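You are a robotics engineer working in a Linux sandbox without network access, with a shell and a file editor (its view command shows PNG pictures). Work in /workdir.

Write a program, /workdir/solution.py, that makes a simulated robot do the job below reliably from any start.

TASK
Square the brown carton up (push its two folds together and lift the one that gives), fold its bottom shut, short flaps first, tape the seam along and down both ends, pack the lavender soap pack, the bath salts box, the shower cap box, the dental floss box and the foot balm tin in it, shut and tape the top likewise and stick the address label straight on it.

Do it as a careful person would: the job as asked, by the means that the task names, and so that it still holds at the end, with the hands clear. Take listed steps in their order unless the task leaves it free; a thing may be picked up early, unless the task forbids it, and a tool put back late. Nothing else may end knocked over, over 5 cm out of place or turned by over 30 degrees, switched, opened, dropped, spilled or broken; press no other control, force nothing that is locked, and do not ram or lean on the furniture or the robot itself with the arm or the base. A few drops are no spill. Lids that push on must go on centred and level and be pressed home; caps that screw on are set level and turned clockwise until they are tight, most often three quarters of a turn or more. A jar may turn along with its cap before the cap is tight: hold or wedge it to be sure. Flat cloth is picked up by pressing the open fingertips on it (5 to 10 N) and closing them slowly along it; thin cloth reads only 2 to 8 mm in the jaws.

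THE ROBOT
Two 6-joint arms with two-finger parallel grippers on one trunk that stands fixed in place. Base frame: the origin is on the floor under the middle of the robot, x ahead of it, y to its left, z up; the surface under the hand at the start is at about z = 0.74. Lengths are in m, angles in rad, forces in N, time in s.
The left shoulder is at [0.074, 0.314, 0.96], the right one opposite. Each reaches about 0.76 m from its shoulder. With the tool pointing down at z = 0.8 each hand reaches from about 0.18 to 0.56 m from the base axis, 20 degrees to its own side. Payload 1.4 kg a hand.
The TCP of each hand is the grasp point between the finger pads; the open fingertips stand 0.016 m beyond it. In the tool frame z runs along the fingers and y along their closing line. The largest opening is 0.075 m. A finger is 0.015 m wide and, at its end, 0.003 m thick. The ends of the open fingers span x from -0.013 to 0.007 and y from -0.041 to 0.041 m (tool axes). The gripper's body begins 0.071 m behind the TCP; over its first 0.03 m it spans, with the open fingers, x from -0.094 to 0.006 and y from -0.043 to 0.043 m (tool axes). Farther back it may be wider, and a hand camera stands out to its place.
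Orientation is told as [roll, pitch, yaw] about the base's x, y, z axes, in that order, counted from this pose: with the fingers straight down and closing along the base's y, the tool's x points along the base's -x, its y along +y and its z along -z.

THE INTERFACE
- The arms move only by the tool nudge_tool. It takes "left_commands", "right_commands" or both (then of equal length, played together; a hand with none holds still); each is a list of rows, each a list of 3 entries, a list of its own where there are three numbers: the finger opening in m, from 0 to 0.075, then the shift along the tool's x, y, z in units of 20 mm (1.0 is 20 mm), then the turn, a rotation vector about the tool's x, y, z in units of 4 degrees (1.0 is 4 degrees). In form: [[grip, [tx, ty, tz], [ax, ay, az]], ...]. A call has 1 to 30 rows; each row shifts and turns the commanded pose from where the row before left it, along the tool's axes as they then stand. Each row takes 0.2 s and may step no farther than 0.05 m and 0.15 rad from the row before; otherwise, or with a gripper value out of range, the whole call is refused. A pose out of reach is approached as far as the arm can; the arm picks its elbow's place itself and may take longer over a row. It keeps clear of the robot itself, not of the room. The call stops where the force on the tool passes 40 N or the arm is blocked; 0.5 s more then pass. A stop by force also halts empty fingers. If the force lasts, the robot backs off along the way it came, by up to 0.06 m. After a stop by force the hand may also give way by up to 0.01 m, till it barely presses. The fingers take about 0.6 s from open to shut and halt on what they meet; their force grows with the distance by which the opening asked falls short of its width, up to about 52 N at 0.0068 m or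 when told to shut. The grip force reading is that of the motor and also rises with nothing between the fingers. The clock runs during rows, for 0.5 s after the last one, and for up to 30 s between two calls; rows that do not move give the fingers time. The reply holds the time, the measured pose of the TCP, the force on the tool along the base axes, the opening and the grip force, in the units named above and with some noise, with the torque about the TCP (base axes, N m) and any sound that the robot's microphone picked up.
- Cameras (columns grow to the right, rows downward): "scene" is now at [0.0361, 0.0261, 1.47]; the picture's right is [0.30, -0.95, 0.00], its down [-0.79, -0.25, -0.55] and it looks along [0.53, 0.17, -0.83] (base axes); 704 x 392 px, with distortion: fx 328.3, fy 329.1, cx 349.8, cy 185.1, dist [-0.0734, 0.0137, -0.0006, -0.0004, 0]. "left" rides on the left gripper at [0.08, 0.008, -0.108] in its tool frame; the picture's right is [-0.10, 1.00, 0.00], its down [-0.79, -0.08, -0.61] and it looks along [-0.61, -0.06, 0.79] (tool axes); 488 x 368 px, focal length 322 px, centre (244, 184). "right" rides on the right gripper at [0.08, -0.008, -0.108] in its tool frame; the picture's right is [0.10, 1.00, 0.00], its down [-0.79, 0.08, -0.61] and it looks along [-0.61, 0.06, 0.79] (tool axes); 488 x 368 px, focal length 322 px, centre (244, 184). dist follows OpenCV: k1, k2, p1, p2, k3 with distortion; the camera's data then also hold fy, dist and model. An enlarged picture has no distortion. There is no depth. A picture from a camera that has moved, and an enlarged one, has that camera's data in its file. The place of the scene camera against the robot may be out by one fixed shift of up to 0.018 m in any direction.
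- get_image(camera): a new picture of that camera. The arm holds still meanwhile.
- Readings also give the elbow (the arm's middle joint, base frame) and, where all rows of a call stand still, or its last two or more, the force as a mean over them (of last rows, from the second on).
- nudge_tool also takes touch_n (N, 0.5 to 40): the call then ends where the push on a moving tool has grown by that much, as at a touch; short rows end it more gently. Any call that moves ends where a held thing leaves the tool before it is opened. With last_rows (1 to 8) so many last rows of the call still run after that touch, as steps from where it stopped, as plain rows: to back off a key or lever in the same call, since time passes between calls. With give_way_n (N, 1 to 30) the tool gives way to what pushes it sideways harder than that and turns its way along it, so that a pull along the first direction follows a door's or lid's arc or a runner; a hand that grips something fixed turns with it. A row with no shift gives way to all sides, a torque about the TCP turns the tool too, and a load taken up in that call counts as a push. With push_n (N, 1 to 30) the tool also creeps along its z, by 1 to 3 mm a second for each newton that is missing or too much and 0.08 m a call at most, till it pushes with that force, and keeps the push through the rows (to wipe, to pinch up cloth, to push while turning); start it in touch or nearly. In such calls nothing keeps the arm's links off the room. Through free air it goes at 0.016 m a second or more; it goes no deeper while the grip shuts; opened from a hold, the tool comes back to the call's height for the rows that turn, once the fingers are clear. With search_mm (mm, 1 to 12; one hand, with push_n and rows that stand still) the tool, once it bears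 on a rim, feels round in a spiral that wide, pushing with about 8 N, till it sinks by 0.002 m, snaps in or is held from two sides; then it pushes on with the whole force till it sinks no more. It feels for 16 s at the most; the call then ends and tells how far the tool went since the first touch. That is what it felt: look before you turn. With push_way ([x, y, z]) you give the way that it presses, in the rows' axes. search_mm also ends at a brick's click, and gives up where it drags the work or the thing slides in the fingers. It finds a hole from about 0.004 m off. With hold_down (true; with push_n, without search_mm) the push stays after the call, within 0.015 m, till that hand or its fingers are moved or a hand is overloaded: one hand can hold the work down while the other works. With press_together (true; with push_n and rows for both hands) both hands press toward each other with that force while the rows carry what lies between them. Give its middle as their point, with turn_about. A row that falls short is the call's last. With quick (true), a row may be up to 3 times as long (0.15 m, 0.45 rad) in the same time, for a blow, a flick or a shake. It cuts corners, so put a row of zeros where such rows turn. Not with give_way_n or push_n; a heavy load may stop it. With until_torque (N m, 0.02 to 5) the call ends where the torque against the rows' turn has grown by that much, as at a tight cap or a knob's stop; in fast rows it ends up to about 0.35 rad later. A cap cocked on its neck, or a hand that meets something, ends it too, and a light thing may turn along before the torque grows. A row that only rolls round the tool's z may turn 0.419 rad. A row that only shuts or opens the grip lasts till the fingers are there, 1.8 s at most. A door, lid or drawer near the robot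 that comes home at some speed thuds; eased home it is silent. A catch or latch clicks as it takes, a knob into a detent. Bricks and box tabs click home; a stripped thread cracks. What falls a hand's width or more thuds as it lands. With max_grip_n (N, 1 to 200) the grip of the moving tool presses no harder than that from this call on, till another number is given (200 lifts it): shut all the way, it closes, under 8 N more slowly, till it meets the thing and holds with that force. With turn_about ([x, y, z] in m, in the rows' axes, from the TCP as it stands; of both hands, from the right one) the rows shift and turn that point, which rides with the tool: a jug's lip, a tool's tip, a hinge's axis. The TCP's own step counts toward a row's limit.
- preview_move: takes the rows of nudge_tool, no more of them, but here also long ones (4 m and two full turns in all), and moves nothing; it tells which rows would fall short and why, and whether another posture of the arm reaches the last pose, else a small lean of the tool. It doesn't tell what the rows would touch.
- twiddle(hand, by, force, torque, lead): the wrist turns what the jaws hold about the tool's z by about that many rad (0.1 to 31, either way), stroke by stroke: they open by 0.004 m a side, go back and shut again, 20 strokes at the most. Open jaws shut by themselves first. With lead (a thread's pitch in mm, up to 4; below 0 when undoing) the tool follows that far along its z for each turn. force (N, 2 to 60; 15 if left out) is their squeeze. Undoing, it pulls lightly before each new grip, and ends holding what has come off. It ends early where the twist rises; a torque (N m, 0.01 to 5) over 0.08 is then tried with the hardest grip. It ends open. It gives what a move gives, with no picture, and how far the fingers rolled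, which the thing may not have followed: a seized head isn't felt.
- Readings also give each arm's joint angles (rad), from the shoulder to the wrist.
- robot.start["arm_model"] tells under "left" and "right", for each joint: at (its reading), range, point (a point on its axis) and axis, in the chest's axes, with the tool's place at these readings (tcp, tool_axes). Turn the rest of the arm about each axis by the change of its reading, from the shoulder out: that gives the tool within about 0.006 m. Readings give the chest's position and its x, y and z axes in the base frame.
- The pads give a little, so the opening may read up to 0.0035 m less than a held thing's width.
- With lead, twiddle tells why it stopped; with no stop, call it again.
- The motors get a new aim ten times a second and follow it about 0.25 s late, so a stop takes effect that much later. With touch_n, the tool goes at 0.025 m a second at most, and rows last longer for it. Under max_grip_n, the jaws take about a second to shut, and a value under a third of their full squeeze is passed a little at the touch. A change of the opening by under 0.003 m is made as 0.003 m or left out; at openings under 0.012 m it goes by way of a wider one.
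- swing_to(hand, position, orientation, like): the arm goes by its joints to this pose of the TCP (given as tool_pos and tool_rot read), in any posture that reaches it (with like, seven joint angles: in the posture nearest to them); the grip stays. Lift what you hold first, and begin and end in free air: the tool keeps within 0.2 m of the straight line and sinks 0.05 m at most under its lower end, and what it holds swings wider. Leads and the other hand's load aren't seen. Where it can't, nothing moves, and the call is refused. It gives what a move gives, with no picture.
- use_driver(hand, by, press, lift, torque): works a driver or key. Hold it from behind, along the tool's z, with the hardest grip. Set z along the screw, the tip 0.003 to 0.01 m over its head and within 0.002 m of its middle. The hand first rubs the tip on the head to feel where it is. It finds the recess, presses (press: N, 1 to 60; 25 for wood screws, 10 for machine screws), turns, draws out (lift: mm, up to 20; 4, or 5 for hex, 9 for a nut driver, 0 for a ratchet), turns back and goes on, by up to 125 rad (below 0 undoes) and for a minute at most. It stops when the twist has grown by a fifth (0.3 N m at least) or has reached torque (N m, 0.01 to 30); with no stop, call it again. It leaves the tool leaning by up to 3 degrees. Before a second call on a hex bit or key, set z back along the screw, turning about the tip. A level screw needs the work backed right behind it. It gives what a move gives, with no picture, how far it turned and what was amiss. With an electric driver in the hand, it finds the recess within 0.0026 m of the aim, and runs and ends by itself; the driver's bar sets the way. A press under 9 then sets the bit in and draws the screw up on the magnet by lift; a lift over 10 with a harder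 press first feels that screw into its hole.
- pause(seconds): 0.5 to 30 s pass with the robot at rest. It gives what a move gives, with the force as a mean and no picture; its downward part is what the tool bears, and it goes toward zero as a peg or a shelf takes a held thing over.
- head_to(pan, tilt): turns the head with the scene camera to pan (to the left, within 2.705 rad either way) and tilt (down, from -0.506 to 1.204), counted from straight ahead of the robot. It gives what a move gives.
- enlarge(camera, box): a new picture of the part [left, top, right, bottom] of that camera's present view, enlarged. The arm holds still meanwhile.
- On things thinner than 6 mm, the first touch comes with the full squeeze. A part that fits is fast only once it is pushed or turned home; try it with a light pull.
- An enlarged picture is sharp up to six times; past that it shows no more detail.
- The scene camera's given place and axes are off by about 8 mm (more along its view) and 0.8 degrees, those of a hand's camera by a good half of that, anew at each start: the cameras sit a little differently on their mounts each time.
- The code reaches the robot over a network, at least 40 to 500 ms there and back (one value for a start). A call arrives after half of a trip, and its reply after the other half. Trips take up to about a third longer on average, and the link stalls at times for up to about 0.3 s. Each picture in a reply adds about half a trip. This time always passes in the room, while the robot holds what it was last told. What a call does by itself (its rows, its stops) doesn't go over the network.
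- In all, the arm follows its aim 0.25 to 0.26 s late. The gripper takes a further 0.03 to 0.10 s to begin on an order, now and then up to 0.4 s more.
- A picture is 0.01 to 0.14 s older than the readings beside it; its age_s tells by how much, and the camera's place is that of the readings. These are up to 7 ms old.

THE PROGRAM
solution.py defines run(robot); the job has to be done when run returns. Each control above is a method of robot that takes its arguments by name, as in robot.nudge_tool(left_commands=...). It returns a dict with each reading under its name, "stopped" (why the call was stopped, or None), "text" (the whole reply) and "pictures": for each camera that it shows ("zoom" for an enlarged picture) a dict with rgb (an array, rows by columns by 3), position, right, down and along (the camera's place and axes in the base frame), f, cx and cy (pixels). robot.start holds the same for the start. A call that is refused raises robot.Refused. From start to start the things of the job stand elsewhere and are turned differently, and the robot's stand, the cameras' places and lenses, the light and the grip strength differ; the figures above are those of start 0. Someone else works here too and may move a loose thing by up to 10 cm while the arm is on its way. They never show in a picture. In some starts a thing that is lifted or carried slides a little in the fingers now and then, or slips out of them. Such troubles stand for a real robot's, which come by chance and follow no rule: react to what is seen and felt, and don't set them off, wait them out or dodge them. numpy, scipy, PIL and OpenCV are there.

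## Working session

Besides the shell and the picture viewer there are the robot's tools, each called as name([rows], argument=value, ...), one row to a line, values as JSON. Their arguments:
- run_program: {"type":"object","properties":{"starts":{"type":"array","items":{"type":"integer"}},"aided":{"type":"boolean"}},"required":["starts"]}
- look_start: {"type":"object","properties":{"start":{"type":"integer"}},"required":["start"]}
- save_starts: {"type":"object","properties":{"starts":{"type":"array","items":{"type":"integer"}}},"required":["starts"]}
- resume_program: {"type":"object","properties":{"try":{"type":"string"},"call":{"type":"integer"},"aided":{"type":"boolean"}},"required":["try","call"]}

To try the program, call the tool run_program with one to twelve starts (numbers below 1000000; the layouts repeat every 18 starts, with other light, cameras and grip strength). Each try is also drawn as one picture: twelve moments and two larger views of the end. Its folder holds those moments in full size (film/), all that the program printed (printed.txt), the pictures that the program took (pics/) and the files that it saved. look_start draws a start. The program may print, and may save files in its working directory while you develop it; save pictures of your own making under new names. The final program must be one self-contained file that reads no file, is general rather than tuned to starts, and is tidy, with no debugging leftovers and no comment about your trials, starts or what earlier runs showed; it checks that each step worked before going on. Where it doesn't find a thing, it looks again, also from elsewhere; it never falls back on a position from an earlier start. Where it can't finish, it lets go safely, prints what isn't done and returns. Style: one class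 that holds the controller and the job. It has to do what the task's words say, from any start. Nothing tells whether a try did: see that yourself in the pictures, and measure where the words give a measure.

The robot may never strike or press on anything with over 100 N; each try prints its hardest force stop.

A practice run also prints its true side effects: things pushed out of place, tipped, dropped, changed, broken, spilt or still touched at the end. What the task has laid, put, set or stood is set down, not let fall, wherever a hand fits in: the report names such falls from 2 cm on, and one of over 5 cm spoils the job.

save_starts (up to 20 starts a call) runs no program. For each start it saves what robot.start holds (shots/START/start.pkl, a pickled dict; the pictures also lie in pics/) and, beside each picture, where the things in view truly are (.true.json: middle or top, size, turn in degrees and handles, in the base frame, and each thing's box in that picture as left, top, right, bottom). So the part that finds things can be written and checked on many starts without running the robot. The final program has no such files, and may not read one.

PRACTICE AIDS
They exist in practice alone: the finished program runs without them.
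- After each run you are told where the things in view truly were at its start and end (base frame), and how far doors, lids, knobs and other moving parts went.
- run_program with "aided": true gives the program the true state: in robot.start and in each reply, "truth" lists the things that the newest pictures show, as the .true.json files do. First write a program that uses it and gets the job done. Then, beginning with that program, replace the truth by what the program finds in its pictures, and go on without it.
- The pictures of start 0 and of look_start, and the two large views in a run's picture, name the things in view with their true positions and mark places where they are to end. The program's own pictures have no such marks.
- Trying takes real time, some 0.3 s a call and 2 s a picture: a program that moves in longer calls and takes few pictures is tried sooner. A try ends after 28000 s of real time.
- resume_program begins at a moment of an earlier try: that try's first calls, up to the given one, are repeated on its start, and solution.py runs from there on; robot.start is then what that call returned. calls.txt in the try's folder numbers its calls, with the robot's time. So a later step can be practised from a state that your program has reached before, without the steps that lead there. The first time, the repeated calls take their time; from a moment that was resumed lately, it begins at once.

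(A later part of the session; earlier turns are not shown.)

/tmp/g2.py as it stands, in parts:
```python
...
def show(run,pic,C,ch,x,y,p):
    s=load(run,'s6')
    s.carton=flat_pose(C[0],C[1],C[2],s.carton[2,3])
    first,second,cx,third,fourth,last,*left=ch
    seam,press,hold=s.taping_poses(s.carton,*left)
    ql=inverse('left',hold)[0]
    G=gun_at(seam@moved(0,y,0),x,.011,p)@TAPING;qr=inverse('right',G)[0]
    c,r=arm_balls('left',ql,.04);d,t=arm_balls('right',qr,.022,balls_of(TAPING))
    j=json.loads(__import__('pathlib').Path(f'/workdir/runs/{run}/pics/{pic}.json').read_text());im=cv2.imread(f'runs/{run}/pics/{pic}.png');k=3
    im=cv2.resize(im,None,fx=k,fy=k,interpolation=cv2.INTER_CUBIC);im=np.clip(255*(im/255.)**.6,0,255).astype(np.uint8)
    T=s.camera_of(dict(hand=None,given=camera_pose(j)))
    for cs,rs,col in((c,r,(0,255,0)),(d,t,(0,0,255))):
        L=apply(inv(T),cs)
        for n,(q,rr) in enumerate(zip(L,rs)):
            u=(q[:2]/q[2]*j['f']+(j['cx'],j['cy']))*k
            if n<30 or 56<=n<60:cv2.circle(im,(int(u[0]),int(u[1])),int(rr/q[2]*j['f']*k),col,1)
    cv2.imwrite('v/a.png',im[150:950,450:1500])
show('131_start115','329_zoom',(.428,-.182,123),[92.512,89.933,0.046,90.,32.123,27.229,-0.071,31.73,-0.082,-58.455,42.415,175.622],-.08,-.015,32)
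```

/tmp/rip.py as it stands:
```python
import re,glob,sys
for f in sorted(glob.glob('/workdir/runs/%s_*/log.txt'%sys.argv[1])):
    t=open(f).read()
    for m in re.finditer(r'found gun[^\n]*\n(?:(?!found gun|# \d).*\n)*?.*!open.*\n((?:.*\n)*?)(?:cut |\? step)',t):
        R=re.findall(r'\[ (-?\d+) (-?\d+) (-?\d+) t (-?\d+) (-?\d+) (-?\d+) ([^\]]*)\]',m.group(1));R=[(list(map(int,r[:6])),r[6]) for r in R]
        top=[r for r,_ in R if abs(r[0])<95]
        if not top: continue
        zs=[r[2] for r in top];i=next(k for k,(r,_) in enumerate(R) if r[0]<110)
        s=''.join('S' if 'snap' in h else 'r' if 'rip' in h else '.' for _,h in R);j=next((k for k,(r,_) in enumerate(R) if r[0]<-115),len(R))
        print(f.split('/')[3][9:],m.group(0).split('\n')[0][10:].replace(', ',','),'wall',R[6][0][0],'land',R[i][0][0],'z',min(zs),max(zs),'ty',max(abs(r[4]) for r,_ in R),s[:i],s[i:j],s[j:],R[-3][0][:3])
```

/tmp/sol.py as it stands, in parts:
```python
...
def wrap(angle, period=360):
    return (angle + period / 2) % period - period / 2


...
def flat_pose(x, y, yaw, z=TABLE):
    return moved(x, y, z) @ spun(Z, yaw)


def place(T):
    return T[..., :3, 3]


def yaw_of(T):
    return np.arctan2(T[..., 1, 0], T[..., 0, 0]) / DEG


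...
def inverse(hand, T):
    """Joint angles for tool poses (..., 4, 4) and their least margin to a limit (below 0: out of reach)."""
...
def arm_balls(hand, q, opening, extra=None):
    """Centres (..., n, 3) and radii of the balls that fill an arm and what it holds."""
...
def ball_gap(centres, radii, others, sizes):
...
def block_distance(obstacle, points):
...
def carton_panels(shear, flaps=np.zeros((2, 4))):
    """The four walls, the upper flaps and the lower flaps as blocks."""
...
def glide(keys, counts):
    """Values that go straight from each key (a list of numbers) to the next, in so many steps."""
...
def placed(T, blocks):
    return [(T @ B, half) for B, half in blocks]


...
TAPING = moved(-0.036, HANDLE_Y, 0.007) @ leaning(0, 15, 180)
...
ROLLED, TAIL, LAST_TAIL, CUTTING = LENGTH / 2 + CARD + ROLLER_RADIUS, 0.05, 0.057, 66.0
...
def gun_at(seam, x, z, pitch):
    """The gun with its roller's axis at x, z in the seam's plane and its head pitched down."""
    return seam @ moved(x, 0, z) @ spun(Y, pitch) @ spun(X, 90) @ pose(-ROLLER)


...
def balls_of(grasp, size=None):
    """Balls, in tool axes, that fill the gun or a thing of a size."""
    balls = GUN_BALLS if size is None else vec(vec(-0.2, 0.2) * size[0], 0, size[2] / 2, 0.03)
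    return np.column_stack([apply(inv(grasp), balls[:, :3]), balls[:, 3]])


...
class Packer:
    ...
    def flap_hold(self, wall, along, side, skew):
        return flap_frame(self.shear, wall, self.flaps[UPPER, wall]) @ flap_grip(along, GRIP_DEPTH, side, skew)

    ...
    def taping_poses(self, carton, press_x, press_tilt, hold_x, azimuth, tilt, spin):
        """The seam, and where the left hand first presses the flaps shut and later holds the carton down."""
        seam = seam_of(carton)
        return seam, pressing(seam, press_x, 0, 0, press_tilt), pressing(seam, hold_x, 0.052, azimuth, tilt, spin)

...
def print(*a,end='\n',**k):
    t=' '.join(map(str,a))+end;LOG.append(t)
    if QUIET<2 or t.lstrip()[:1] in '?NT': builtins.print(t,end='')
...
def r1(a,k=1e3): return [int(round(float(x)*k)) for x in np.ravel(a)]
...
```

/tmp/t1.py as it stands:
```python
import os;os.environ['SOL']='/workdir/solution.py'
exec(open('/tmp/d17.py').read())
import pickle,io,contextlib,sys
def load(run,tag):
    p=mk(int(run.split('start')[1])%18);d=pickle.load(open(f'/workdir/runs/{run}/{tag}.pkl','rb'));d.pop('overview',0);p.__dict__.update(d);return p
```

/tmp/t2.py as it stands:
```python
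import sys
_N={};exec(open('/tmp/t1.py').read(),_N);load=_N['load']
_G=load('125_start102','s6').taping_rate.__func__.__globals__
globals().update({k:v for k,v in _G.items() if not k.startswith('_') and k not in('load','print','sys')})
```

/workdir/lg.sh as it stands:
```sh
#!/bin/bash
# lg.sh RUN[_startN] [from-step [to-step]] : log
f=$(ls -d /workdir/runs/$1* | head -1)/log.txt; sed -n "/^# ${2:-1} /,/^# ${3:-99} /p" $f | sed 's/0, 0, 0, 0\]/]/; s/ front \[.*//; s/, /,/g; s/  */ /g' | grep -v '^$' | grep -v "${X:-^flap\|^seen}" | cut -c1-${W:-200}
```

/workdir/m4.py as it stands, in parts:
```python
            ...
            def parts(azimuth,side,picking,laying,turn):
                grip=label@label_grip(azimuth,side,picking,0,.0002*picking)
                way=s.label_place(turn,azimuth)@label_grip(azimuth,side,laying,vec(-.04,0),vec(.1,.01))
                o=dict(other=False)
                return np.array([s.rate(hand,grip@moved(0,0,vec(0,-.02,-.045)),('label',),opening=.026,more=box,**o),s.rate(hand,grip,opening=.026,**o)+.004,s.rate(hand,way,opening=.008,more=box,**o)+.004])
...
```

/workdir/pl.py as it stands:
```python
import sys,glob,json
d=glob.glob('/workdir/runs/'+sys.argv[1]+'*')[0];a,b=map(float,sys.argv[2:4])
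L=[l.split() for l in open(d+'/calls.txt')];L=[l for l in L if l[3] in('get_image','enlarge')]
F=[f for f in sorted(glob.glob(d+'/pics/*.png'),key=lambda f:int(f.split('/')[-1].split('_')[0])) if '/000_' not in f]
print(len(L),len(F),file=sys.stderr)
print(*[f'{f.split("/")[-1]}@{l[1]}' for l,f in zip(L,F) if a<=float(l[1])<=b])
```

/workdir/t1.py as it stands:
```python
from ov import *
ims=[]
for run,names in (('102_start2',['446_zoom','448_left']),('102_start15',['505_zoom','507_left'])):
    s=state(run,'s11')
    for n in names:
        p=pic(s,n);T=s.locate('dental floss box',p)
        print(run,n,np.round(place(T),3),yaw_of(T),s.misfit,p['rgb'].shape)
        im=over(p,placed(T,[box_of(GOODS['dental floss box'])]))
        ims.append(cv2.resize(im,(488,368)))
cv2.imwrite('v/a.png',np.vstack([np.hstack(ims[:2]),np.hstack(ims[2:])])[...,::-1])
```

View /workdir/v/a.png

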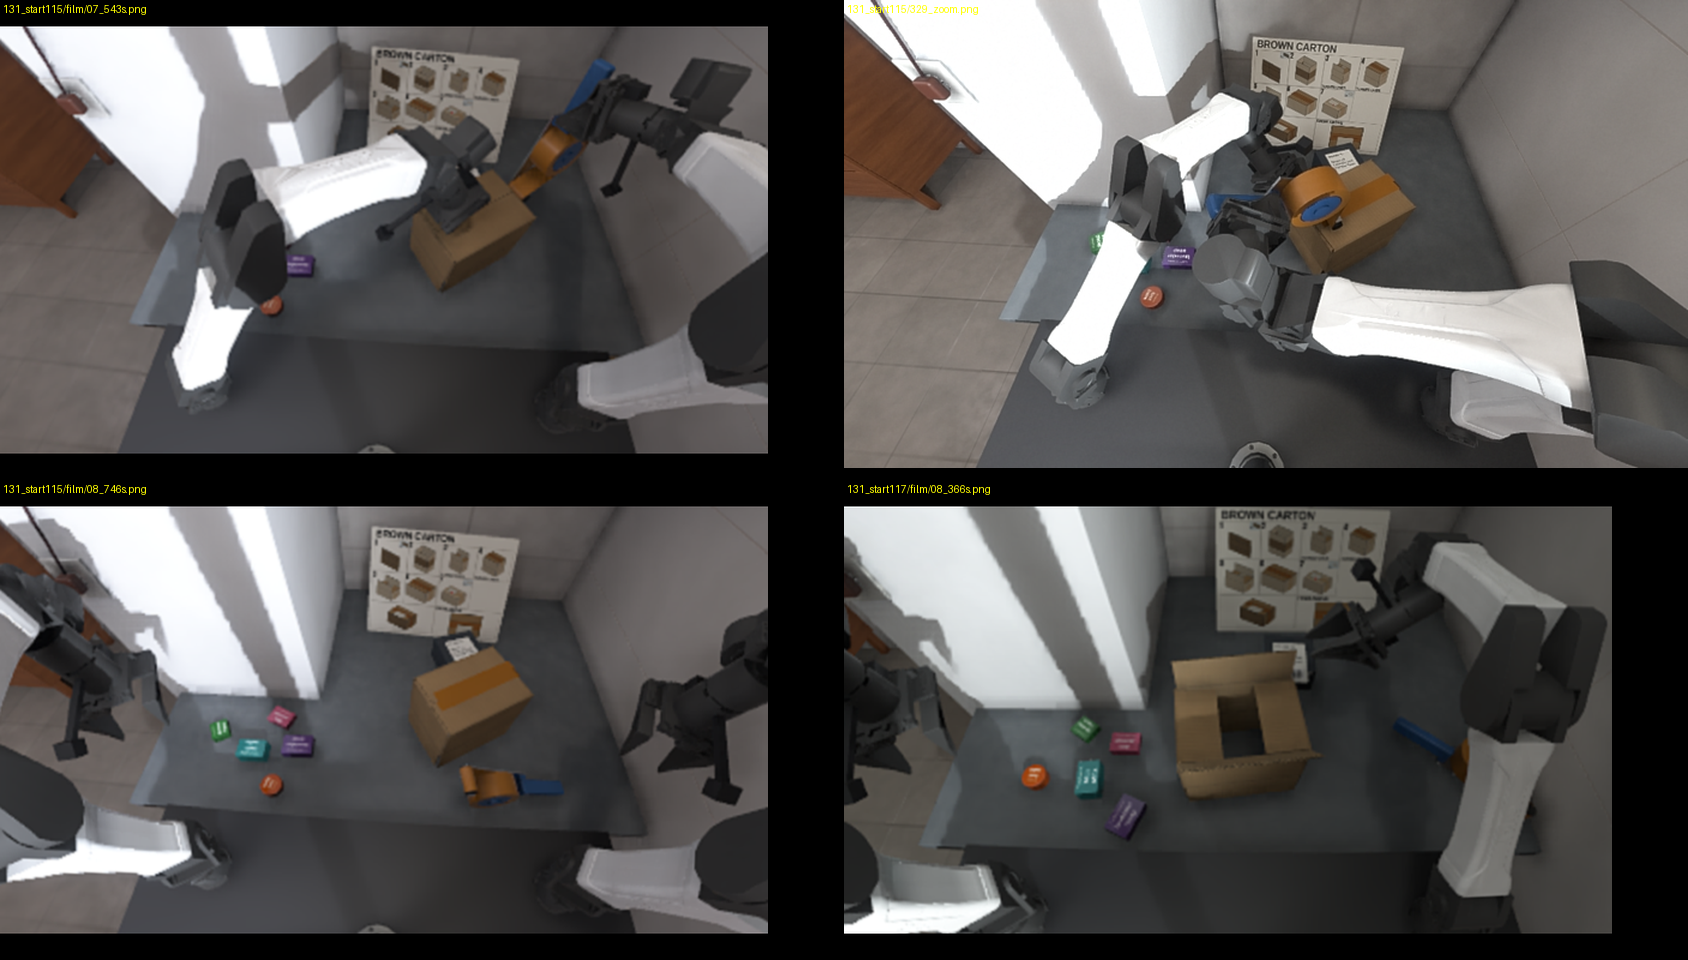

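```bash
cd /workdir && sed -i "s#imread(f'runs#imread(f'/workdir/runs#; s#imwrite('v/a.png'#imwrite('/workdir/v/b.png'#" /tmp/g2.py && python3 /tmp/g2.py && ls -la v/b.png
```

```text
-rw-r--r-- 1 agent agent 822127 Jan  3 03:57 v/b.png
```

View /workdir/v/b.png

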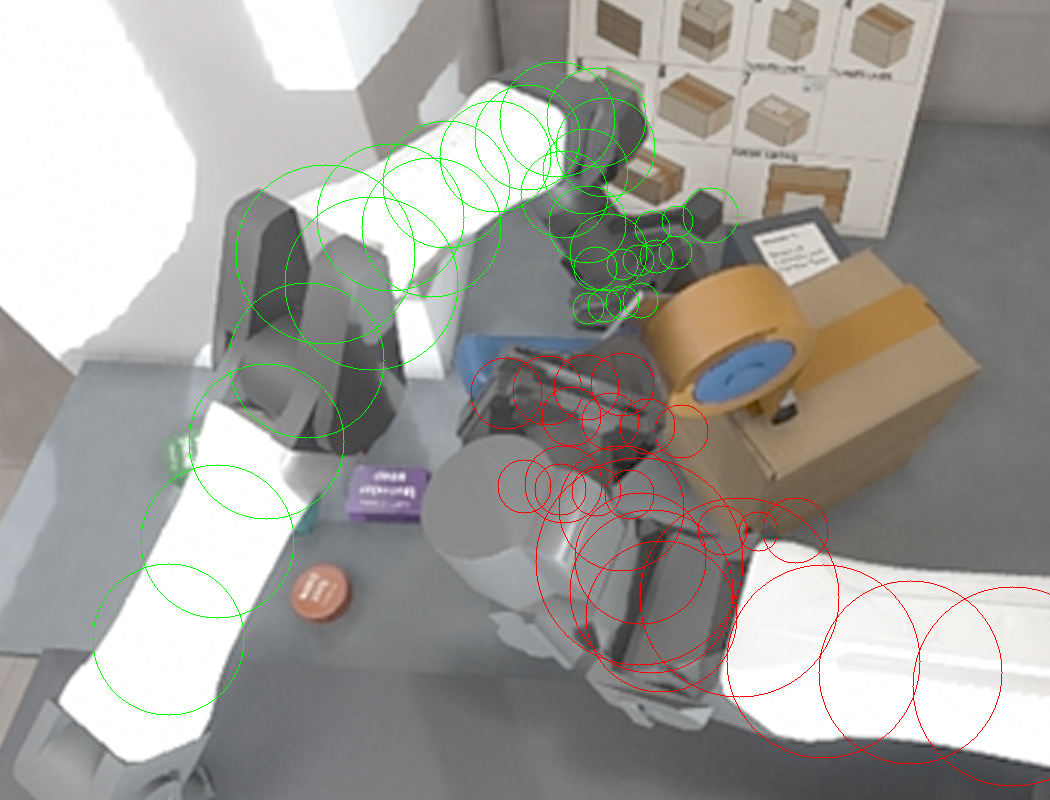

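```bash
cd /workdir && for f in runs/1[1-3]*/log.txt; do grep -o "?said the [a-z ]* leant on something, up to [0-9]* N [a-z_]*:[0-9]* [a-z_]*:[0-9]* [a-z_]*" $f | sed 's/:[0-9]*//g; s/up to [0-9]* N//' | sort | uniq -c | sed "s#^#$(dirname $f | cut -c6-) #"; done | cut -c1-150; W=190 X='^seen\|^\[ \|^!ripple\|^!survey' ./lg.sh 131_start110 13 17 | cut -c1-170 | awk '!/leant/ || !s[$0]++' | head -90
```

```text
131_start110       2 ?said the left forearm leant on something,  drag arrange crease
131_start110       1 ?said the left forearm leant on something,  leave_flap drag arrange
131_start115       1 ?said the left forearm leant on something,  grip release let_go
131_start115       4 ?said the left forearm leant on something,  roll lift_gun tape
131_start115      20 ?said the left forearm leant on something,  roll roll_down run_tape
131_start115       5 ?said the left forearm leant on something,  roll run_tape tape
131_start115       1 ?said the left forearm leant on something,  travel lay let_go
131_start117       1 ?said the left forearm leant on something,  grip release let_go
131_start117       4 ?said the left forearm leant on something,  roll lift_gun tape
131_start117      20 ?said the left forearm leant on something,  roll roll_down run_tape
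# 13 folding the short flaps of the top t=1170 cpu=178
!here [52. 27.769 52. 32. ] [-88]
!there [ 0.366 -0.011 -88.66 54.752 24.319 61.304 24.137] [11]
!drag 1 [8] left 0 [ 0. -1. -0.57] [366,-11,-89] [0]
!glance left [-4,-3,1] [0,0,-1,0] [13,90]
flap l[2,-80,97]F[-1,0,-2]w2.6 r[385,206,208]F[0,0,-1]w22.1 C[315,52,792]y47t90 LTF=-7.3 RTF=-4.9 
!here [58.109 24.214 59.098 24.171] [12]
[22,19] l[-95,0,93]F[-4,0,1]w61.7 r[97,0,97]F[5,0,2]w62.0 C[306,-23,792]y90t90 LTF=20.5 RTF=23.7 
[47,48] l[-76,0,80]F[-5,0,3]w61.7 r[73,-2,81]F[3,0,3]w62.0 C[306,-23,792]y90t90 LTF=51.8 RTF=51.1 
[82,80] l[-59,0,55]F[1,1,1]w61.7 r[56,-3,58]F[0,0,1]w62.0 C[306,-23,792]y90t90 LTF=84.3 RTF=86.7 
[108,106] l[-52,0,30]F[1,0,3]w61.7 r[51,1,32]F[-1,0,3]w62.0 C[306,-23,792]y90t90 LTF=108.6 RTF=109.9 
[136,133] l[-66,-2,4]F[2,0,2]w61.7 r[64,1,7]F[-2,0,2]w62.0 C[306,-23,792]y90t90 LTF=133.4 RTF=136.6 
[138,134] l[-69,-2,2]F[2,0,2]w61.7 r[63,3,4]F[-3,0,2]w62.0 C[306,-23,792]y90t90 LTF=134.2 RTF=139.8 
held l[-69,-2,2]F[2,0,2]w61.7 r[63,3,4]F[-3,0,2]w62.0 C[306,-23,792]y90t90 LTF=134.2 RTF=139.8 
# 14 folding the front flap of the top t=1253 cpu=192
!here [ 0.636 -0.913 74.489 72. ] [1]
!there [ 0.379 0.013 -105.13 0.28 0.751 69.898 80.696] [6]
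!drag 1 [8] left 0 [ 0. -1. -0.57] [379,13,-105] [0]
!glance left [-1,-3,0] [2,0,0,0] [10,98]
flap l[2,-79,99]F[0,0,0]w2.6 r[402,-124,208]F[0,0,0]w62.0 C[306,-23,792]y91t90 LTF=80.8 RTF=84.3 
!here [ 1. 0.308 70.988 80.347] [6]
!glance right [0,-1,1] [1,0,0,0] [10,83]
flap l[-362,-222,207]F[0,0,-1]w23.8 r[92,-80,97]F[0,0,0]w2.6 C[313,28,792]y76t90 LTF=80.7 RTF=84.2 
MOVED brown carton [5,3,0,0,0] crease:1787
MOVED lavender soap pack [2,1,0,-4,0] crease:1787
MOVED bath salts box [7,-2,0,-4,0] crease:1787
MOVED shower cap box [5,-5,0,-3,0] crease:1787
MOVED dental floss box [4,-4,0,-3,0] crease:1787
MOVED foot balm tin [4,-7,0,0,0] crease:1787
flap l[-362,-222,207]F[0,0,-1]w23.8 r[91,-29,57]F[0,-1,7]w2.6 C[319,30,792]y76t90 FTF=79.8 
peak l[-362,-222,207]F[0,0,-1]w23.8 r[91,-29,57]F[0,-1,7]w2.6 C[319,30,792]y76t90 FTF=79.8 
# 15 folding the back flap of the top t=1321 cpu=206
!here [ 0.961 -0.341 24.786 75.604] [-1]
!there [ 0.464 0.098 -85.452 -0.358 0.102 43.663 80.057] [5]
!drag 1 [8] left 2 [ -0.03 -1. -26. ] [464,98,-85] [0]
~ [-1,-1,3,-1,0,0]!glance left [-1,2,1] [] [6,85]
flap l[27,75,95]F[1,0,0]w2.6 r[450,-20,209]F[0,0,1]w23.8 C[319,29,792]y76t90 FTF=44 LTF=85.9 RTF=86.9 
?said the left forearm leant on something,up to 8 N drag:1952 arrange:1841 crease:1776
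?said the left forearm leant on something,up to 12 N drag:1954 arrange:1841 crease:1776
?said the left forearm leant on something,up to 8 N leave_flap:1897 drag:1955 arrange:1841
!here [-0.969 0.216 41.274 79.787] [6]
!glance right [-2,-6,2] [0,0,-2,0] [15,93]
flap l[-345,-185,211]F[0,0,3]w23.8 r[87,75,98]F[-1,1,-1]w2.6 C[401,86,792]y94t90 FTF=44 LTF=85.9 RTF=86.9 
flap l[-345,-185,211]F[0,0,3]w23.8 r[89,24,54]F[2,-3,8]w2.6 BTF=80.4 C[401,84,792]y96t90 FTF=44 
peak l[-345,-185,211]F[0,0,3]w23.8 r[89,24,54]F[2,-3,8]w2.6 BTF=80.4 C[401,84,792]y96t90 FTF=44 
# 16 taping the top t=1388 cpu=220
!here [ 92.007 91.254 0.029 90. 37.727 38. -0.071 20. 0.003 -1.912 20. 168.037] [-161]
!there [ 0.428 -0.091 -60.699 94.471 84.225 0.046 89.557 29.418 38. -0.047 28.678 -0.071 -39.525 48.673 179.094] [4]
!drag 1 [2] right 2 [ -0.08 1. -26. ] [428,-91,-61] [0]
!glance right [5,-3,2] [0,0,-1,0] [12,89]
MOVED bath salts box [6,0,0,2,1] grip:808 take_flap:1884 drag:1950
MOVED shower cap box [5,2,1,1,1] grip:808 take_flap:1884 drag:1950
MOVED foot balm tin [4,3,1,2,1] grip:808 take_flap:1884 drag:1950
flap l[-346,-182,211]F[0,0,3]w23.8 r[82,39,85]F[1,-2,1]w2.6 BTF=46.1 C[404,85,792]y96t90 FTF=45.4 LTF=87 RTF=87 
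MOVED shower cap box [-1,-2,-6,-1,-3] grip:808 leave_flap:1896 drag:1955
MOVED dental floss box [-1,-2,-6,0,-3] grip:808 leave_flap:1896 drag:1955
!here [ 94.796 91.746 0.05 89.076 31.386 37.154 -0.054 24.183 -0.073 -36.41 53.89 168.343] [6]
found gun r [408,-410,-113] [-15,1,0] 33
~ [-1,-1,3,-1,-1,-1]!glance left [0,-6,-1] [1,0,-2,0] [17,99]
shut l[-64,-2,49]F[-2,0,17]w34.7 r[238,-157,32]F[1,0,-2]w21.8 C[375,-127,792]y118t90 
!open [(15763,0),(19966,5)]
~ [0,0,0,3,0,-1][ 146 -5 -6 t 2 2 3 T 142 7 -5 a 1 -2 g 3 0 ]!offset [9,-3,-5] [23,94]
MOVED brown carton [215,-365,0,16,3] travel:979 lay:2175 tape:2414
MOVED lavender soap pack [196,-369,-2,16,-3] travel:979 lay:2175 tape:2414
MOVED bath salts box [216,-348,-2,17,-3] travel:979 lay:2175 tape:2414
MOVED shower cap box [209,-325,0,17,0] travel:979 lay:2175 tape:2414
MOVED dental floss box [175,-353,0,17,0] travel:979 lay:2175 tape:2414
MOVED foot balm tin [193,-340,-2,17,-1] travel:979 lay:2175 tape:2414
~ [4,10,3,-19,0,4]?desync right [18,123,29,-189,1,22]
?look again 0.03278060815508621
?look again 0.08992810066846664
?look again 0.08828636321065211
? step 16 the carton does not stand as it should tape:2415 look_over:1425
?look again 0.08828636321065211
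?look again 0.09054861175627124
?look again 0.0891856326562412
!here [ 90.612 90.715 0.005 86.462 35.212 34.662 -0.069 37.605 -0.082 -40.131 55. 145.06 ] [-2]
!there [ 0.423 -0.093 -50.338 91.171 98.021 0.044 88.064 33.068 37.582 -0.057 22.387 -0.069 -65.298 44.773 163.623] [2]
!slide [ 0.42 -0.09 11.29 0. 0. -0.08 0.03 -0.34 0. 99.62 0.08 -0.05 -162.74 0. -86.96] [12]
~ [0,1,-3,1,0,0]!survey [423,-93,792] [-50,89] [90,81,90,93,90,90,90,90] [0]
?look again 0.0891856326562412
?look again 0.08611749696784518
?look again 0.08869241893247974
? step 16 the carton does not stand as it should tape:2397 arrange:1839 look_over:1425
?look again 0.08869241893247974
?look again 0.08630047701334341
?look again 0.0887465356801592
!here [ 91.907 90.652 0.042 89.137 36.742 38. -0.064 20. -0.082 -67.928 32.549 201.924] [3]
!there [ 0.463 0.034 -25.938 87.008 78.585 0.045 71.476 38. 38. -0.075 37.568 -0.042 -83.227 32.351 108.683] [6]
!slide [ 0.46 0.03 24.08 0.01 0. -0.09 0.04 -1.41 16.49 72.02 0.06 -0.04 50.97 14.02 -4.27] [11]
```

```bash
cd /workdir && grep -n "^cut\|^hold" runs/131_start110/log.txt | cut -c1-200; awk '/^# 16/,/MOVED brown carton \[215/' runs/131_start110/log.txt | tail -8 | sed 's/\]\[/]\n[/g' | tail -42 | cut -c1-260
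```

```text
[ 73 0 10 t -8 1 0 T 69 10 13 a 0 -3 g 3 0  rip]
[ 62 0 10 t -10 1 0 T 59 12 13 a 0 -3 g 3 0 ]
[ 50 0 10 t -11 1 0 T 48 11 13 a 0 -3 g 3 0  rip]hold l[-76,52,54]F[-1,0,13]w39.9 r[74,9,241]F[1,-1,8]w21.8 C[375,-127,792]y118t90 
[ 35 -2 10 t -10 1 0 T 33 10 13 a 1 -3 g 3 0  rip]
[ 25 -3 10 t -8 2 0 T 22 10 13 a 1 -3 g 4 0 ]
[ 15 1 10 t -8 3 0 T 14 12 13 a 1 -2 g 3 1  rip]
[ 5 0 10 t -8 2 0 T 5 11 13 a 2 -2 g 3 1 ]
[ -8 -1 10 t -9 2 0 T -8 10 13 a 2 -2 g 3 1  rip]
[ -21 -3 10 t -10 3 0 T -21 6 12 a 2 -1 g 3 1  rip]
[ -33 -3 10 t -10 4 0 T -32 8 12 a 2 -1 g 3 1 ]
[ -42 -2 9 t -10 5 0 T -43 8 12 a 2 0 g 3 1  rip]
[ -56 -2 10 t -11 6 0 T -56 5 11 a 1 1 g 2 1 ]
[ -69 -1 10 t -12 7 0 T -68 7 13 a 1 0 g 2 2  rip]
[ -82 1 10 t -11 7 0 T -82 10 12 a 2 0 g 3 2  rip]
[ -85 1 10 t -10 7 0 T -85 10 13 a 2 0 g 3 2 ]
[ -87 0 11 t -9 6 0 T -87 10 12 a 3 0 g 3 2 ]
[ -92 1 11 t -9 6 0 T -94 11 11 a 3 0 g 3 1  rip]
[ -94 1 12 t -8 6 0 T -96 12 12 a 3 0 g 3 1 ]
[ -102 2 11 t -8 6 0 T -104 13 12 a 3 0 g 3 2 ]
[ -105 2 11 t -6 5 0 T -107 13 12 a 3 0 g 3 2 ]
[ -106 2 12 t -4 4 0 T -108 11 12 a 3 0 g 3 1 ]!cmdgap [10, 375, 13] roll 2279
[ -118 2 6 t -4 3 0 T -121 11 5 a 3 -1 g 3 1 ]!cmdgap [7, 375, 11] roll 2279
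[ -124 3 -4 t -4 2 0 T -129 14 -6 a 4 -1 g 3 0 ]
[ -123 1 -8 t -4 1 0 T -126 11 -9 a 3 -1 g 3 1 ]
[ -122 1 -9 t 5 1 14 T -127 12 -10 a 4 -1 g 4 1 ]
[ -120 -2 -10 t 4 0 13 T -126 10 -11 a 3 -1 g 4 1 ]
[ -120 -1 -12 t 3 1 10 T -127 11 -13 a 3 -1 g 4 1  rip]
[ -118 -2 -15 t 2 1 8 T -125 11 -14 a 3 -1 g 4 1 ]
[ -120 -1 -24 t 2 2 5 T -126 10 -24 a 3 -1 g 3 1  rip]
[ -120 1 -36 t 1 3 1 T -127 11 -37 a 3 -1 g 3 0 ]
[ -120 0 -50 t 1 2 0 T -128 12 -52 a 4 -1 g 3 0  rip]
[ -120 -1 -56 t 1 2 1 T -126 11 -58 a 3 -1 g 3 0  snap, rip]
[ -120 0 -60 t 1 3 0 T -126 11 -63 a 3 -1 g 3 0 ]
[ -119 -1 -59 t 0 3 2 T -126 10 -62 a 3 -1 g 3 0 ]
[ -119 -2 -58 t 0 3 4 T -127 10 -60 a 2 -1 g 3 0  snap]cut l[-77,52,54]F[2,0,13]w39.9 r[-204,11,153]F[-8,2,1]w21.8 C[377,-128,792]y119t90 
[ -120 -2 -57 t 0 4 4 T -128 11 -60 a 2 -1 g 3 0 ]
[ -121 -1 -57 t 0 5 5 T -128 11 -60 a 2 -1 g 3 0 ]
[ -122 0 -57 t 0 5 5 T -128 9 -60 a 2 0 g 3 0 ]
[ -123 3 -57 t 0 5 5 T -127 13 -61 a 2 -1 g 3 0 ]
[ -137 2 -57 t 0 4 5 T -142 13 -60 a 2 -2 g 3 0 ]
[ -149 2 -57 t 0 3 4 T -154 12 -60 a 1 -1 g 2 1 ]?said right hand out of reach, approached as far as the arm can: row 4 (row 4: the arm would meet the other arm; sho lift_gun:2467 tape:2410
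MOVED brown carton [215, -365, 0, 16, 3] travel:979 lay:2175 tape:2414
```

```bash
cd /workdir && cat rip.py; python3 rip.py 131 | cut -c1-220; python3 rip.py 125 | cut -c1-220
```

```text
import re,glob,sys
for f in sorted(glob.glob('/workdir/runs/%s_*/log.txt'%sys.argv[1])):
    t=open(f).read()
    for part in t.split('\nshut l')[1:]:
        part=re.split(r'\n# \d|\n\? step',part)[0]
        R=re.findall(r'\[ (-?\d+) (-?\d+) (-?\d+) t (-?\d+) (-?\d+) (-?\d+) ([^\]]*)\]',part);R=[(list(map(int,r[:6])),r[6]) for r in R]
        top=[r for r,_ in R if abs(r[0])<95]
        if not top: continue
        zs=[r[2] for r in top];i=next(k for k,(r,_) in enumerate(R) if r[0]<110)
        s=''.join('S' if 'snap' in h else 'r' if 'rip' in h else '.' for _,h in R);j=next((k for k,(r,_) in enumerate(R) if r[0]<-115),len(R))
        h=re.findall(r'!here \[\s*(\S+)\s+(\S+)\s+(\S+)\s+(\S+)\s+(\S+)',t[:t.index(part)])[-1]
        print(f.split('/')[3][9:].rjust(2),*[round(float(x)*(1000 if k==2 else 1)) for k,x in enumerate(h)],'wall',R[6][0][0],'land',*R[i-1][0][:3:2],'>',*R[i][0][:3:2],'z',min(zs),max(zs),'ty',max(abs(r[4]) for r,_ in R),s[:i],s[i:j],s[j:-5],R[-6][0][2])
101 93 90 45 88 33 wall 137 land 115 11 > 105 12 z 8 9 ty 8 ..........r..rr............ ...r.....r.rr..r.rr.r.r.r.r...... ......r.rr...S. -56
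101 97 96 19 87 37 wall 134 land 117 10 > 105 14 z 9 10 ty 8 ..........r..r.r......... ....r.....rr.rr.r.r.rr.r.r...r... .....r.rrS..S. -57
102 94 93 50 79 29 wall 137 land 118 7 > 103 9 z 6 9 ty 11 ..........r.r.r.....r.... ..........rrr.r.rr.rr.r.r.r...... ...r..r.r...S. -56
102 94 92 50 87 35 wall 134 land 116 4 > 103 9 z 7 9 ty 9 ..........r.r.r....... .......r.....rr.r.rr.r.rr.rr....... .....r.rrS..S. -57
107 91 90 12 90 38 wall 137 land 114 12 > 108 12 z 9 13 ty 11 .........r...r.r......r.... .........r.rrr.rr.r.rr.r..r.... ...r.r.r...S. -55
107 101 96 25 87 37 wall 135 land 131 -2 > 104 12 z 9 14 ty 11 .........r...rr...... ...rr....r.rrrr.rr.r.rr..r... ....r.rrS..S. -57
110 92 90 10 90 37 wall 136 land 114 12 > 106 10 z 6 9 ty 11 .........r..r.r.....r.... .........r.rr.rr.rr.r.rr.r...... ....r.r...S. -57
110 95 92 50 89 31 wall 146 land 115 9 > 99 13 z 9 12 ty 8 ............r..rr........ ....r........rr.rr.r.rr.r.rr..r.... .....r.r.rS..S. -57
113 89 75 46 76 23 wall 136 land 110 6 > 109 5 z 6 12 ty 12 .........r...rr............... r....rr.r..r.r.rr.r.r.r..... ....r.rr.....S. -57
113 88 73 36 83 36 wall 145 land 121 7 > 105 10 z 7 13 ty 11 ...........r.r.r......... ...r......rr.rr.rr.r.rr.r..r.... ...rr.rS.S. -57
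115 93 90 46 90 32 wall 137 land 113 8 > 106 8 z 5 13 ty 18 .........r..r.r.......... ....r....r.rr.rr.r.rr.rr.............................  12
117 92 96 12 77 38 wall 136 land 110 11 > 106 11 z 8 28 ty 18 ..........r..rr.......... ....r....r.rrr.r.r.r.rr.r..r.........................  13
118 91 77 50 89 32 wall 137 land 118 9 > 91 10 z 7 10 ty 18 .........r..r.r....... ......r.....rr..rrr.rr.r.rr..r..... .....rrr...S. -59
118 95 99 48 83 35 wall 146 land 121 8 > 109 12 z 8 10 ty 12 ...........r..r.r....... r............rrr..r.r.rr.r.r.r.... .....rrrS..S. -56
121 91 80 -9 75 30 wall 138 land 110 16 > 98 17 z 8 13 ty 9 ............rr.r............ ...r.....rr.rr.r.rr.r.r.r..r...... ......r......S. -56
121 95 78 50 83 32 wall 134 land 113 13 > 107 19 z 10 21 ty 9 ..........r.Sr.......... .......r......r.r.rrr.r.r.rr..r......r ....r.rrS.S. -56
124 92 87 49 87 30 wall 136 land 112 10 > 109 10 z 7 15 ty 9 ..........r..rr........... ....r...r.r.rrr.r.rr.r.r.r..... ....rr.r....S. -57
124 91 80 50 79 31 wall 145 land 115 10 > 107 11 z 8 14 ty 8 ...........r..rr......r... .........r.r.rr.r.rr.rr.r...r... ....r.r.rS..S. -57
90 89 86 50 86 34 wall 135 land 112 12 > 104 12 z 7 10 ty 10 .........r..r..r.......... ....r.....rr.rr.rr.r.rr.r.r..... ....r.rr...S. -55
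90 93 90 49 89 37 wall 133 land 116 8 > 98 12 z 8 10 ty 7 ..........r..rr........ ......r......rr.rr.r.rr.r.rr....... r..r..rrS..S. -55
93 101 94 50 88 31 wall 143 land 117 14 > 101 14 z 10 12 ty 7 ..........r...rr.......r... .........r.rr.rr.r.rr.r.r..r..... ...r.r.r....S. -57
93 85 85 48 83 35 wall 134 land 121 9 > 105 12 z 8 12 ty 15 ..........r..rr.......... .r........rr.rrr.r.rr.r.r..r... ....r..rS..S. -56
101 92 88 50 84 30 wall 137 land 118 17 > 102 15 z 9 12 ty 6 ..........r..r.r......r.... .........r.rr.r.rr.rr.r.r..r..... ....r.r.r..S. -57
102 92 89 41 88 37 wall 136 land 111 11 > 104 10 z 8 10 ty 7 .........r..r.r.......... ....r.....rr.rr.rr.r.r.rr..r..... ....r.rr..S. -56
103 90 83 48 75 30 wall 138 land 114 13 > 109 14 z 7 11 ty 12 ..........r..r.r.......... ....r......rrr.r.rr.rr.r.r.r...... .....r.rr...S. -56
103 92 92 40 89 34 wall 135 land 118 7 > 101 14 z 8 11 ty 10 ..........S..r.r....... .r...........r.rr.rr.rr.rr.r....... ....r.rrS..S. -55
104 94 87 46 85 38 wall 138 land 115 10 > 97 12 z 9 10 ty 8 ..........r..rr........ r............rrr.rr.r.rr.r.r..r..... ....r.rr..S. -55
104 92 85 13 80 34 wall 135 land 117 9 > 100 13 z 10 11 ty 7 ..........r..r.r....... r............rr.rr.rr.r.r.rr....r... .....r.r.rS.S. -57
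105 92 93 46 90 29 wall 134 land 117 8 > 109 13 z 5 10 ty 10 ..........r..rr.......... ...r......rr.rrr.r.rr.r.r..r..... .....r.r.r..S. -57
105 91 88 48 89 31 wall 135 land 112 9 > 91 12 z 5 12 ty 11 ..........r..r.r......r ............r.rrr.r.rr.r.rr....r.. .......r.r.rS. -60
107 92 92 50 88 37 wall 137 land 122 14 > 109 16 z 12 15 ty 9 .........r...r.r.......... ....r....r.rr.rr.rr.r.rr..r..... ....rr.r..S. -55
107 92 96 45 90 37 wall 135 land 110 13 > 109 13 z 10 14 ty 14 .........r...r.r.....r.... .........rrrr.r.rr.r.rr...r.. ....r..rS..S. -55
90 91 89 46 89 32 wall 137 land 110 12 > 103 11 z 7 9 ty 10 ..........r..rr.......r.. .........r.rr.rr.r.r.rr.r..r..... ....r.rr..S. -57
91 92 91 39 89 35 wall 137 land 112 12 > 104 12 z 7 10 ty 9 ..........r..rr.......r... ..........rrr.rr.r.rr.r.r..r..... ....r.rr..S. -57
91 87 92 31 90 32 wall 135 land 119 9 > 103 12 z 8 9 ty 7 ..........r.r.r.......... ....r.....rr.r.rr.r.rr.r.r...r... .....r.rrS..S. -57
93 93 87 47 85 32 wall 146 land 117 14 > 106 14 z 10 12 ty 9 ...........r..rr........r... ..........rrr.rr.rr.r.r.r.r...... ....rr.r...S. -57
94 91 89 43 90 34 wall 136 land 123 4 > 106 10 z 7 10 ty 9 ..........r..rr......... ...r.......rr.r..r.rr.r.r.r.r..... ....r.rr...S. -57
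94 102 92 50 88 30 wall 137 land 115 8 > 96 11 z 7 12 ty 11 ..........r..rr........ ......r.....r.r.rr.r.rr.rr.r..r... ....r.rrS..S. -57
97 92 92 50 89 36 wall 138 land 115 12 > 106 11 z 8 10 ty 9 ..........r..r.r......... r........r.rr.r.rr.rr.r.r..r..... ....r.rr...S. -58
97 90 88 50 88 28 wall 134 land 115 9 > 107 10 z 7 9 ty 7 .........r..r.r.......... ...r......rr.rr.r.rr.rr.r....... ....r.r.rS..S. -57
98 91 90 50 89 30 wall 145 land 110 16 > 102 16 z 8 14 ty 11 .............rr.r........... ...r.......rr.r.r.rr.r.rr.....r... ...r..rr...S. -59
98 90 87 48 83 29 wall 132 land 113 13 > 99 13 z 7 10 ty 10 ..........r..r.r.......... ..r.......rr.rr.r.rr.r.rr..r.... ....rr.rS..S. -57
```

```bash
cd /workdir && cat > /tmp/g3.py <<'E'
exec(open('/tmp/t2.py').read())
np.set_printoptions(precision=3,suppress=True,linewidth=170)
s=load('131_start110','s15')
print(s.flaps,place(s.carton),yaw_of(s.carton))
hold=s.flap_hold(2,-.0267,-1,-26)
for C in [(0.42,.055,-95),(.464,.098,-85.45)]:
  T=flat_pose(*C,s.carton[2,3])@hold
  q=inverse('left',T)[0];c,r=arm_balls('left',q,.004);print(q,place(T))
  for n,bl in s.room.items():
    for o in bl:
        d=block_distance(o,c)-r
        if d[:16].min()<.09: print(n,np.round(d[:16]*1e3).astype(int),place(o[0]),o[1])
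  d,t=arm_balls('right',s.aim['right'],.024);print('other',ball_gap(c[4:12],r[4:12],d,t))
  for k,o in enumerate(placed(flat_pose(*C,s.carton[2,3]),carton_panels(90.,s.flaps))[:8]): print(k,round((block_distance(o,c)-r)[4:12].min()*1e3),end=' ')
  print(c[4:12])
E
python3 /tmp/g3.py; python3 pl.py 131_start110 1321 1400; grep -n "def fit_room" -A48 src/c_finding.py
```

```text
[[42.58 83.    0.   83.  ]
 [90.   90.   90.   90.  ]] [0.38  0.011 0.792] -104.2623404778836
[0.345 0.819 1.115 1.084 1.133 1.856] [0.495 0.028 0.906]
robot [ 74 122 177 224 246 281 282 294 311 333 350 365 396 398 345 373] [-0.025  0.     0.875] [0.175 0.41  0.02 ]
furniture [319 274 229 194 136 101 152 119  90  72  67  67  91  88  76  87] [0.848 0.457 1.44 ] [0.35  0.205 0.8  ]
other 0.4724899
0 250 1 298 2 225 3 230 4 188 5 249 6 149 7 223 [[0.315 0.208 1.143]
 [0.367 0.189 1.136]
 [0.302 0.213 1.188]
 [0.345 0.197 1.17 ]
 [0.388 0.182 1.153]
 [0.431 0.166 1.135]
 [0.464 0.155 1.122]
 [0.496 0.143 1.109]]
[0.216 0.875 1.015 1.11  1.138 1.898] [0.542 0.084 0.906]
robot [ 71 118 174 222 250 291 282 300 322 349 370 388 426 425 372 401] [-0.025  0.     0.875] [0.175 0.41  0.02 ]
furniture [314 264 215 175 112  68 131  92  53  21  11  12  28  26  21  27] [0.848 0.457 1.44 ] [0.35  0.205 0.8  ]
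furniture [535 485 435 397 334 288 361 318 274 229 194 154  82 102 148 119] [ 0.957 -0.248  0.915] [0.24  0.5   0.175]
other 0.50873774
0 245 1 298 2 225 3 229 4 188 5 249 6 149 7 223 [[0.335 0.24  1.134]
 [0.389 0.228 1.13 ]
 [0.319 0.243 1.178]
 [0.364 0.233 1.163]
 [0.409 0.223 1.148]
 [0.455 0.213 1.132]
 [0.489 0.206 1.121]
 [0.523 0.198 1.109]]
636_left.png@1335.4 646_zoom.png@1355.2 648_right.png@1361.4 658_zoom.png@1386.9
4:    def fit_room(self, picture):
5-        """The workplace's frame that fits the lines in a picture best, and how well (1 is perfect)."""
6-        logs = np.log(cv2.GaussianBlur(picture['rgb'], (0, 0), 1.2) + 4)
7-        signs = np.dstack([logs.mean(2) / 0.5, (logs[..., 0] - logs[..., 2]) / 0.1])
8-        signs[picture['clear'] < 1] = np.nan
9-        grid = np.arange(-1.2, 1.2, 0.005)
10-        plan = sample(signs, project(picture, vec(grid[:, None], grid, TABLE)), np.nan)
11-        points, outward, kinds = np.hstack([np.broadcast_arrays(np.linspace(a, b, count), 1j * (a - b) / abs(a - b), kind)
12-                                            for a, b, count, kind in TABLE_LINES])
13-
14-        def beside(x, y, yaw, gap):
15-            cells = (x + 1j * y + np.exp(1j * yaw * DEG) * (points + gap * outward)) / 0.005 + 240.5 + 240.5j
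16-            return plan[(*(np.clip(part, 0, 479).astype(int) for part in (cells.real, cells.imag)), kinds.real.astype(int))]
17-
18-        def rating(*frame, gaps=(0.006, 0.016)):
19-            steps = [beside(*frame, gap) - beside(*frame, -gap) for gap in gaps]
20-            return np.nan_to_num(np.clip(steps, -1, 1)).mean((0, -1))
21-
22-        frames = vec(*np.meshgrid(np.arange(0.2, 0.8, 0.02), np.arange(-0.5, 0.5, 0.02), np.arange(-60, 61, 4)))
23-        rates = np.array([rating(*part.reshape(-1, 3).T[..., None], gaps=[0.02]) for part in frames])
24-        likely, leeway = frames.reshape(-1, 3)[np.argsort(-rates.ravel())[:4]], vec(0.03, 0.03, 5)
25-        frame, rate = max((self.search(rating, np.c_[one - leeway, one + leeway]) for one in likely), key=lambda fit: fit[1])
26-        return flat_pose(*frame), rate / max(np.isfinite(beside(*frame, 0.016) - beside(*frame, -0.016)).mean(), 0.65)
27-
28-    def on_table(self, points):
29-        """How far points lie within the table's open edges."""
30-        x, y, _ = np.moveaxis(apply(inv(self.table), points), -1, 0)
31-        return np.minimum(x - TABLE_FRONT, TABLE_LEFT - y)
32-
33-    def locate(self, name, picture, shape=None):
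34-        """The pose of a thing on the table, or None. Goods that have been gripped may have fallen onto another face."""
35-        if name not in GOODS:
36-            misfit, T = self.match(name, picture, LOOKS[name][3] if shape is None else shape)
37-        else:
38-            sizes = [self.sizes[name]] + [GOODS[name][k] for k in ([0, 1, 2], [0, 2, 1], [1, 2, 0]) if name in self.homes]
39-            fits = [self.match(name, picture, hull_of(name, size)) for size in sizes]
40-            best = np.argmin([misfit * (1.4 if k else 1) for k, (misfit, _) in enumerate(fits)])
41-            misfit, T = fits[best]
42-            if misfit < 0.06:
43-                self.sizes[name] = sizes[best]
44-            if best: print('?face', name, r1(sizes[best]), r1([f[0] for f in fits]))
45-        self.misfit = misfit
46-        return T if misfit < 0.06 else None
47-
48-    def match(self, name, picture, shape):
49-        """The misfit and the pose with which a shape (points of its hull) best covers a patch of a thing's colour."""
50-        hue, spread, levels, _ = LOOKS[name]
51-        hues, saturation, light = colours(picture['rgb'])
52-        rows, columns = np.indices(light.shape)182 182
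```

```bash
cd /workdir && cat > /tmp/g4.py <<'E'
exec(open('/tmp/t2.py').read())
import re,glob,pathlib
np.set_printoptions(precision=3,suppress=True,linewidth=170)
s=load('131_start115','s6')
rows=[]
for f in sorted(glob.glob('/workdir/runs/1[1-3]*_*/log.txt')):
    if f.split('/')[3][:3] not in('117','120','125','131'): continue
    t=pathlib.Path(f).read_text();parts=t.split('\nshut l')
    for k in range(1,len(parts)):
        before='\nshut l'.join(parts[:k]);part=re.split(r'\n# \d|\n\? step',parts[k])[0]
        if 'hold l' not in part: continue
        ch=[float(x) for x in re.findall(r'!here \[([^\]]*)\]',before)[-1].split()]
        if len(ch)!=12: continue
        P,yaw=re.findall(r'!survey \[([^\]]*)\] \[(-?\d+)',before)[-1];P=np.array([float(x) for x in P.split(',')])/1e3
        C=flat_pose(P[0],P[1],float(yaw),P[2])
        first,second,cx,third,fourth,last,*left=ch
        seam,press,hold=s.taping_poses(C,*left)
        keys=[(cx,.012,third)]*2+[(-.08,.012,fourth),(-.1135,.012,fourth),(-ROLLED,-.01,fourth),(-ROLLED,-LAST_TAIL,last),(-ROLLED,-LAST_TAIL,55)]
        G=gun_at(seam,*glide(keys,(1,10,3,2,4,4)))@TAPING
        c,r=arm_balls('left',inverse('left',hold)[0],.04);d,tt=arm_balls('right',inverse('right',G)[0],.022,balls_of(TAPING))
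        D=(np.linalg.norm(c[None,:,None]-d[:,None],axis=-1)-r[:,None]-tt).min(0)
        R=re.findall(r'\[ (-?\d+) (-?\d+) (-?\d+) t (-?\d+) (-?\d+) (-?\d+) ([^\]]*)\]',part.split('hold l')[1]);y=max(abs(int(x[1])) for x in R)
        rows.append((round(D[3:12].min()*1e3),round(D[:3].min()*1e3),round(D[12:].min()*1e3),f.split('/')[3],'top' if P[2]<.83 else 'bot',r1(P[:2]),int(wrap(float(yaw)-135,180)+135),'leant' in part,y,np.unravel_index(D[3:12].argmin(),D[3:12].shape)[0]+3,int(D[3:12].min(0).argmin()),r1(left[2:3]),r1(left[3:],1),round(fourth)))
for x in sorted(rows)[:26]: print(*x)
print(len(rows),np.percentile([x[0] for x in rows],[25,50,75]))
E
python3 /tmp/g4.py
```

```text
13 32 12 131_start117 bot [429, -213] 119 True 23 4 56 [-75] [-46, 55, 136] 38
15 25 11 131_start115 bot [428, -182] 123 True 27 3 56 [-82] [-58, 42, 176] 32
19 19 6 131_start110 top [430, -88] 118 False 3 5 56 [-73] [-36, 54, 168] 31
26 29 18 120_start81 bot [427, -200] 123 False 3 3 56 [-81] [-53, 55, 141] 25
31 43 7 117_start65 top [420, -202] 124 True 4 4 56 [-33] [-40, 53, 62] 32
38 49 12 120_start77 top [437, -186] 128 False 4 3 56 [-40] [-51, 55, 89] 38
40 30 3 120_start74 top [420, -95] 127 False 3 4 56 [-76] [-65, 34, 207] 38
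40 42 14 117_start66 top [439, -163] 130 False 4 3 56 [-40] [-54, 54, 99] 37
45 41 10 120_start69 bot [502, -55] 145 False 5 3 56 [-36] [-55, 55, 84] 34
46 42 20 125_start97 top [429, -181] 124 False 4 3 56 [-82] [-53, 54, 135] 28
46 69 19 120_start81 top [421, -218] 123 False 4 4 56 [-81] [-52, 55, 134] 37
48 35 20 117_start57 top [466, -87] 137 False 4 3 56 [-54] [-61, 49, 124] 35
49 34 15 120_start72 top [453, -83] 137 False 4 3 56 [-41] [-59, 51, 107] 37
49 42 20 120_start79 bot [457, -75] 144 False 5 3 57 [40] [-46, 49, 66] 36
53 32 14 120_start75 top [473, -82] 137 False 4 4 56 [-37] [-54, 54, 100] 27
54 67 12 120_start67 top [430, -208] 129 False 5 4 56 [-44] [-51, 54, 89] 36
56 61 13 120_start70 top [436, -181] 131 False 3 3 56 [-40] [-52, 54, 95] 37
56 98 17 131_start101 top [424, -265] 123 False 4 4 56 [-81] [-50, 55, 140] 37
58 57 13 131_start102 top [446, -161] 133 False 5 3 56 [-73] [-72, 42, 185] 35
58 81 11 131_start101 bot [427, -218] 130 False 4 4 56 [-75] [-61, 42, 180] 33
63 71 14 125_start91 top [436, -221] 130 False 3 3 56 [-48] [-52, 54, 98] 32
68 42 14 125_start105 top [477, -52] 144 False 6 3 56 [-40] [-64, 52, 107] 31
68 55 17 125_start105 bot [487, -50] 148 False 6 3 56 [-43] [-63, 47, 115] 29
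68 58 14 125_start90 bot [472, -76] 145 False 5 3 56 [-39] [-63, 54, 102] 32
68 75 16 117_start14 top [417, -220] 128 False 4 4 56 [-78] [-65, 47, 165] 35
71 75 13 125_start102 bot [440, -144] 138 False 4 4 56 [-42] [-55, 53, 97] 37
79 [ 60.5  84.  108.5]
```

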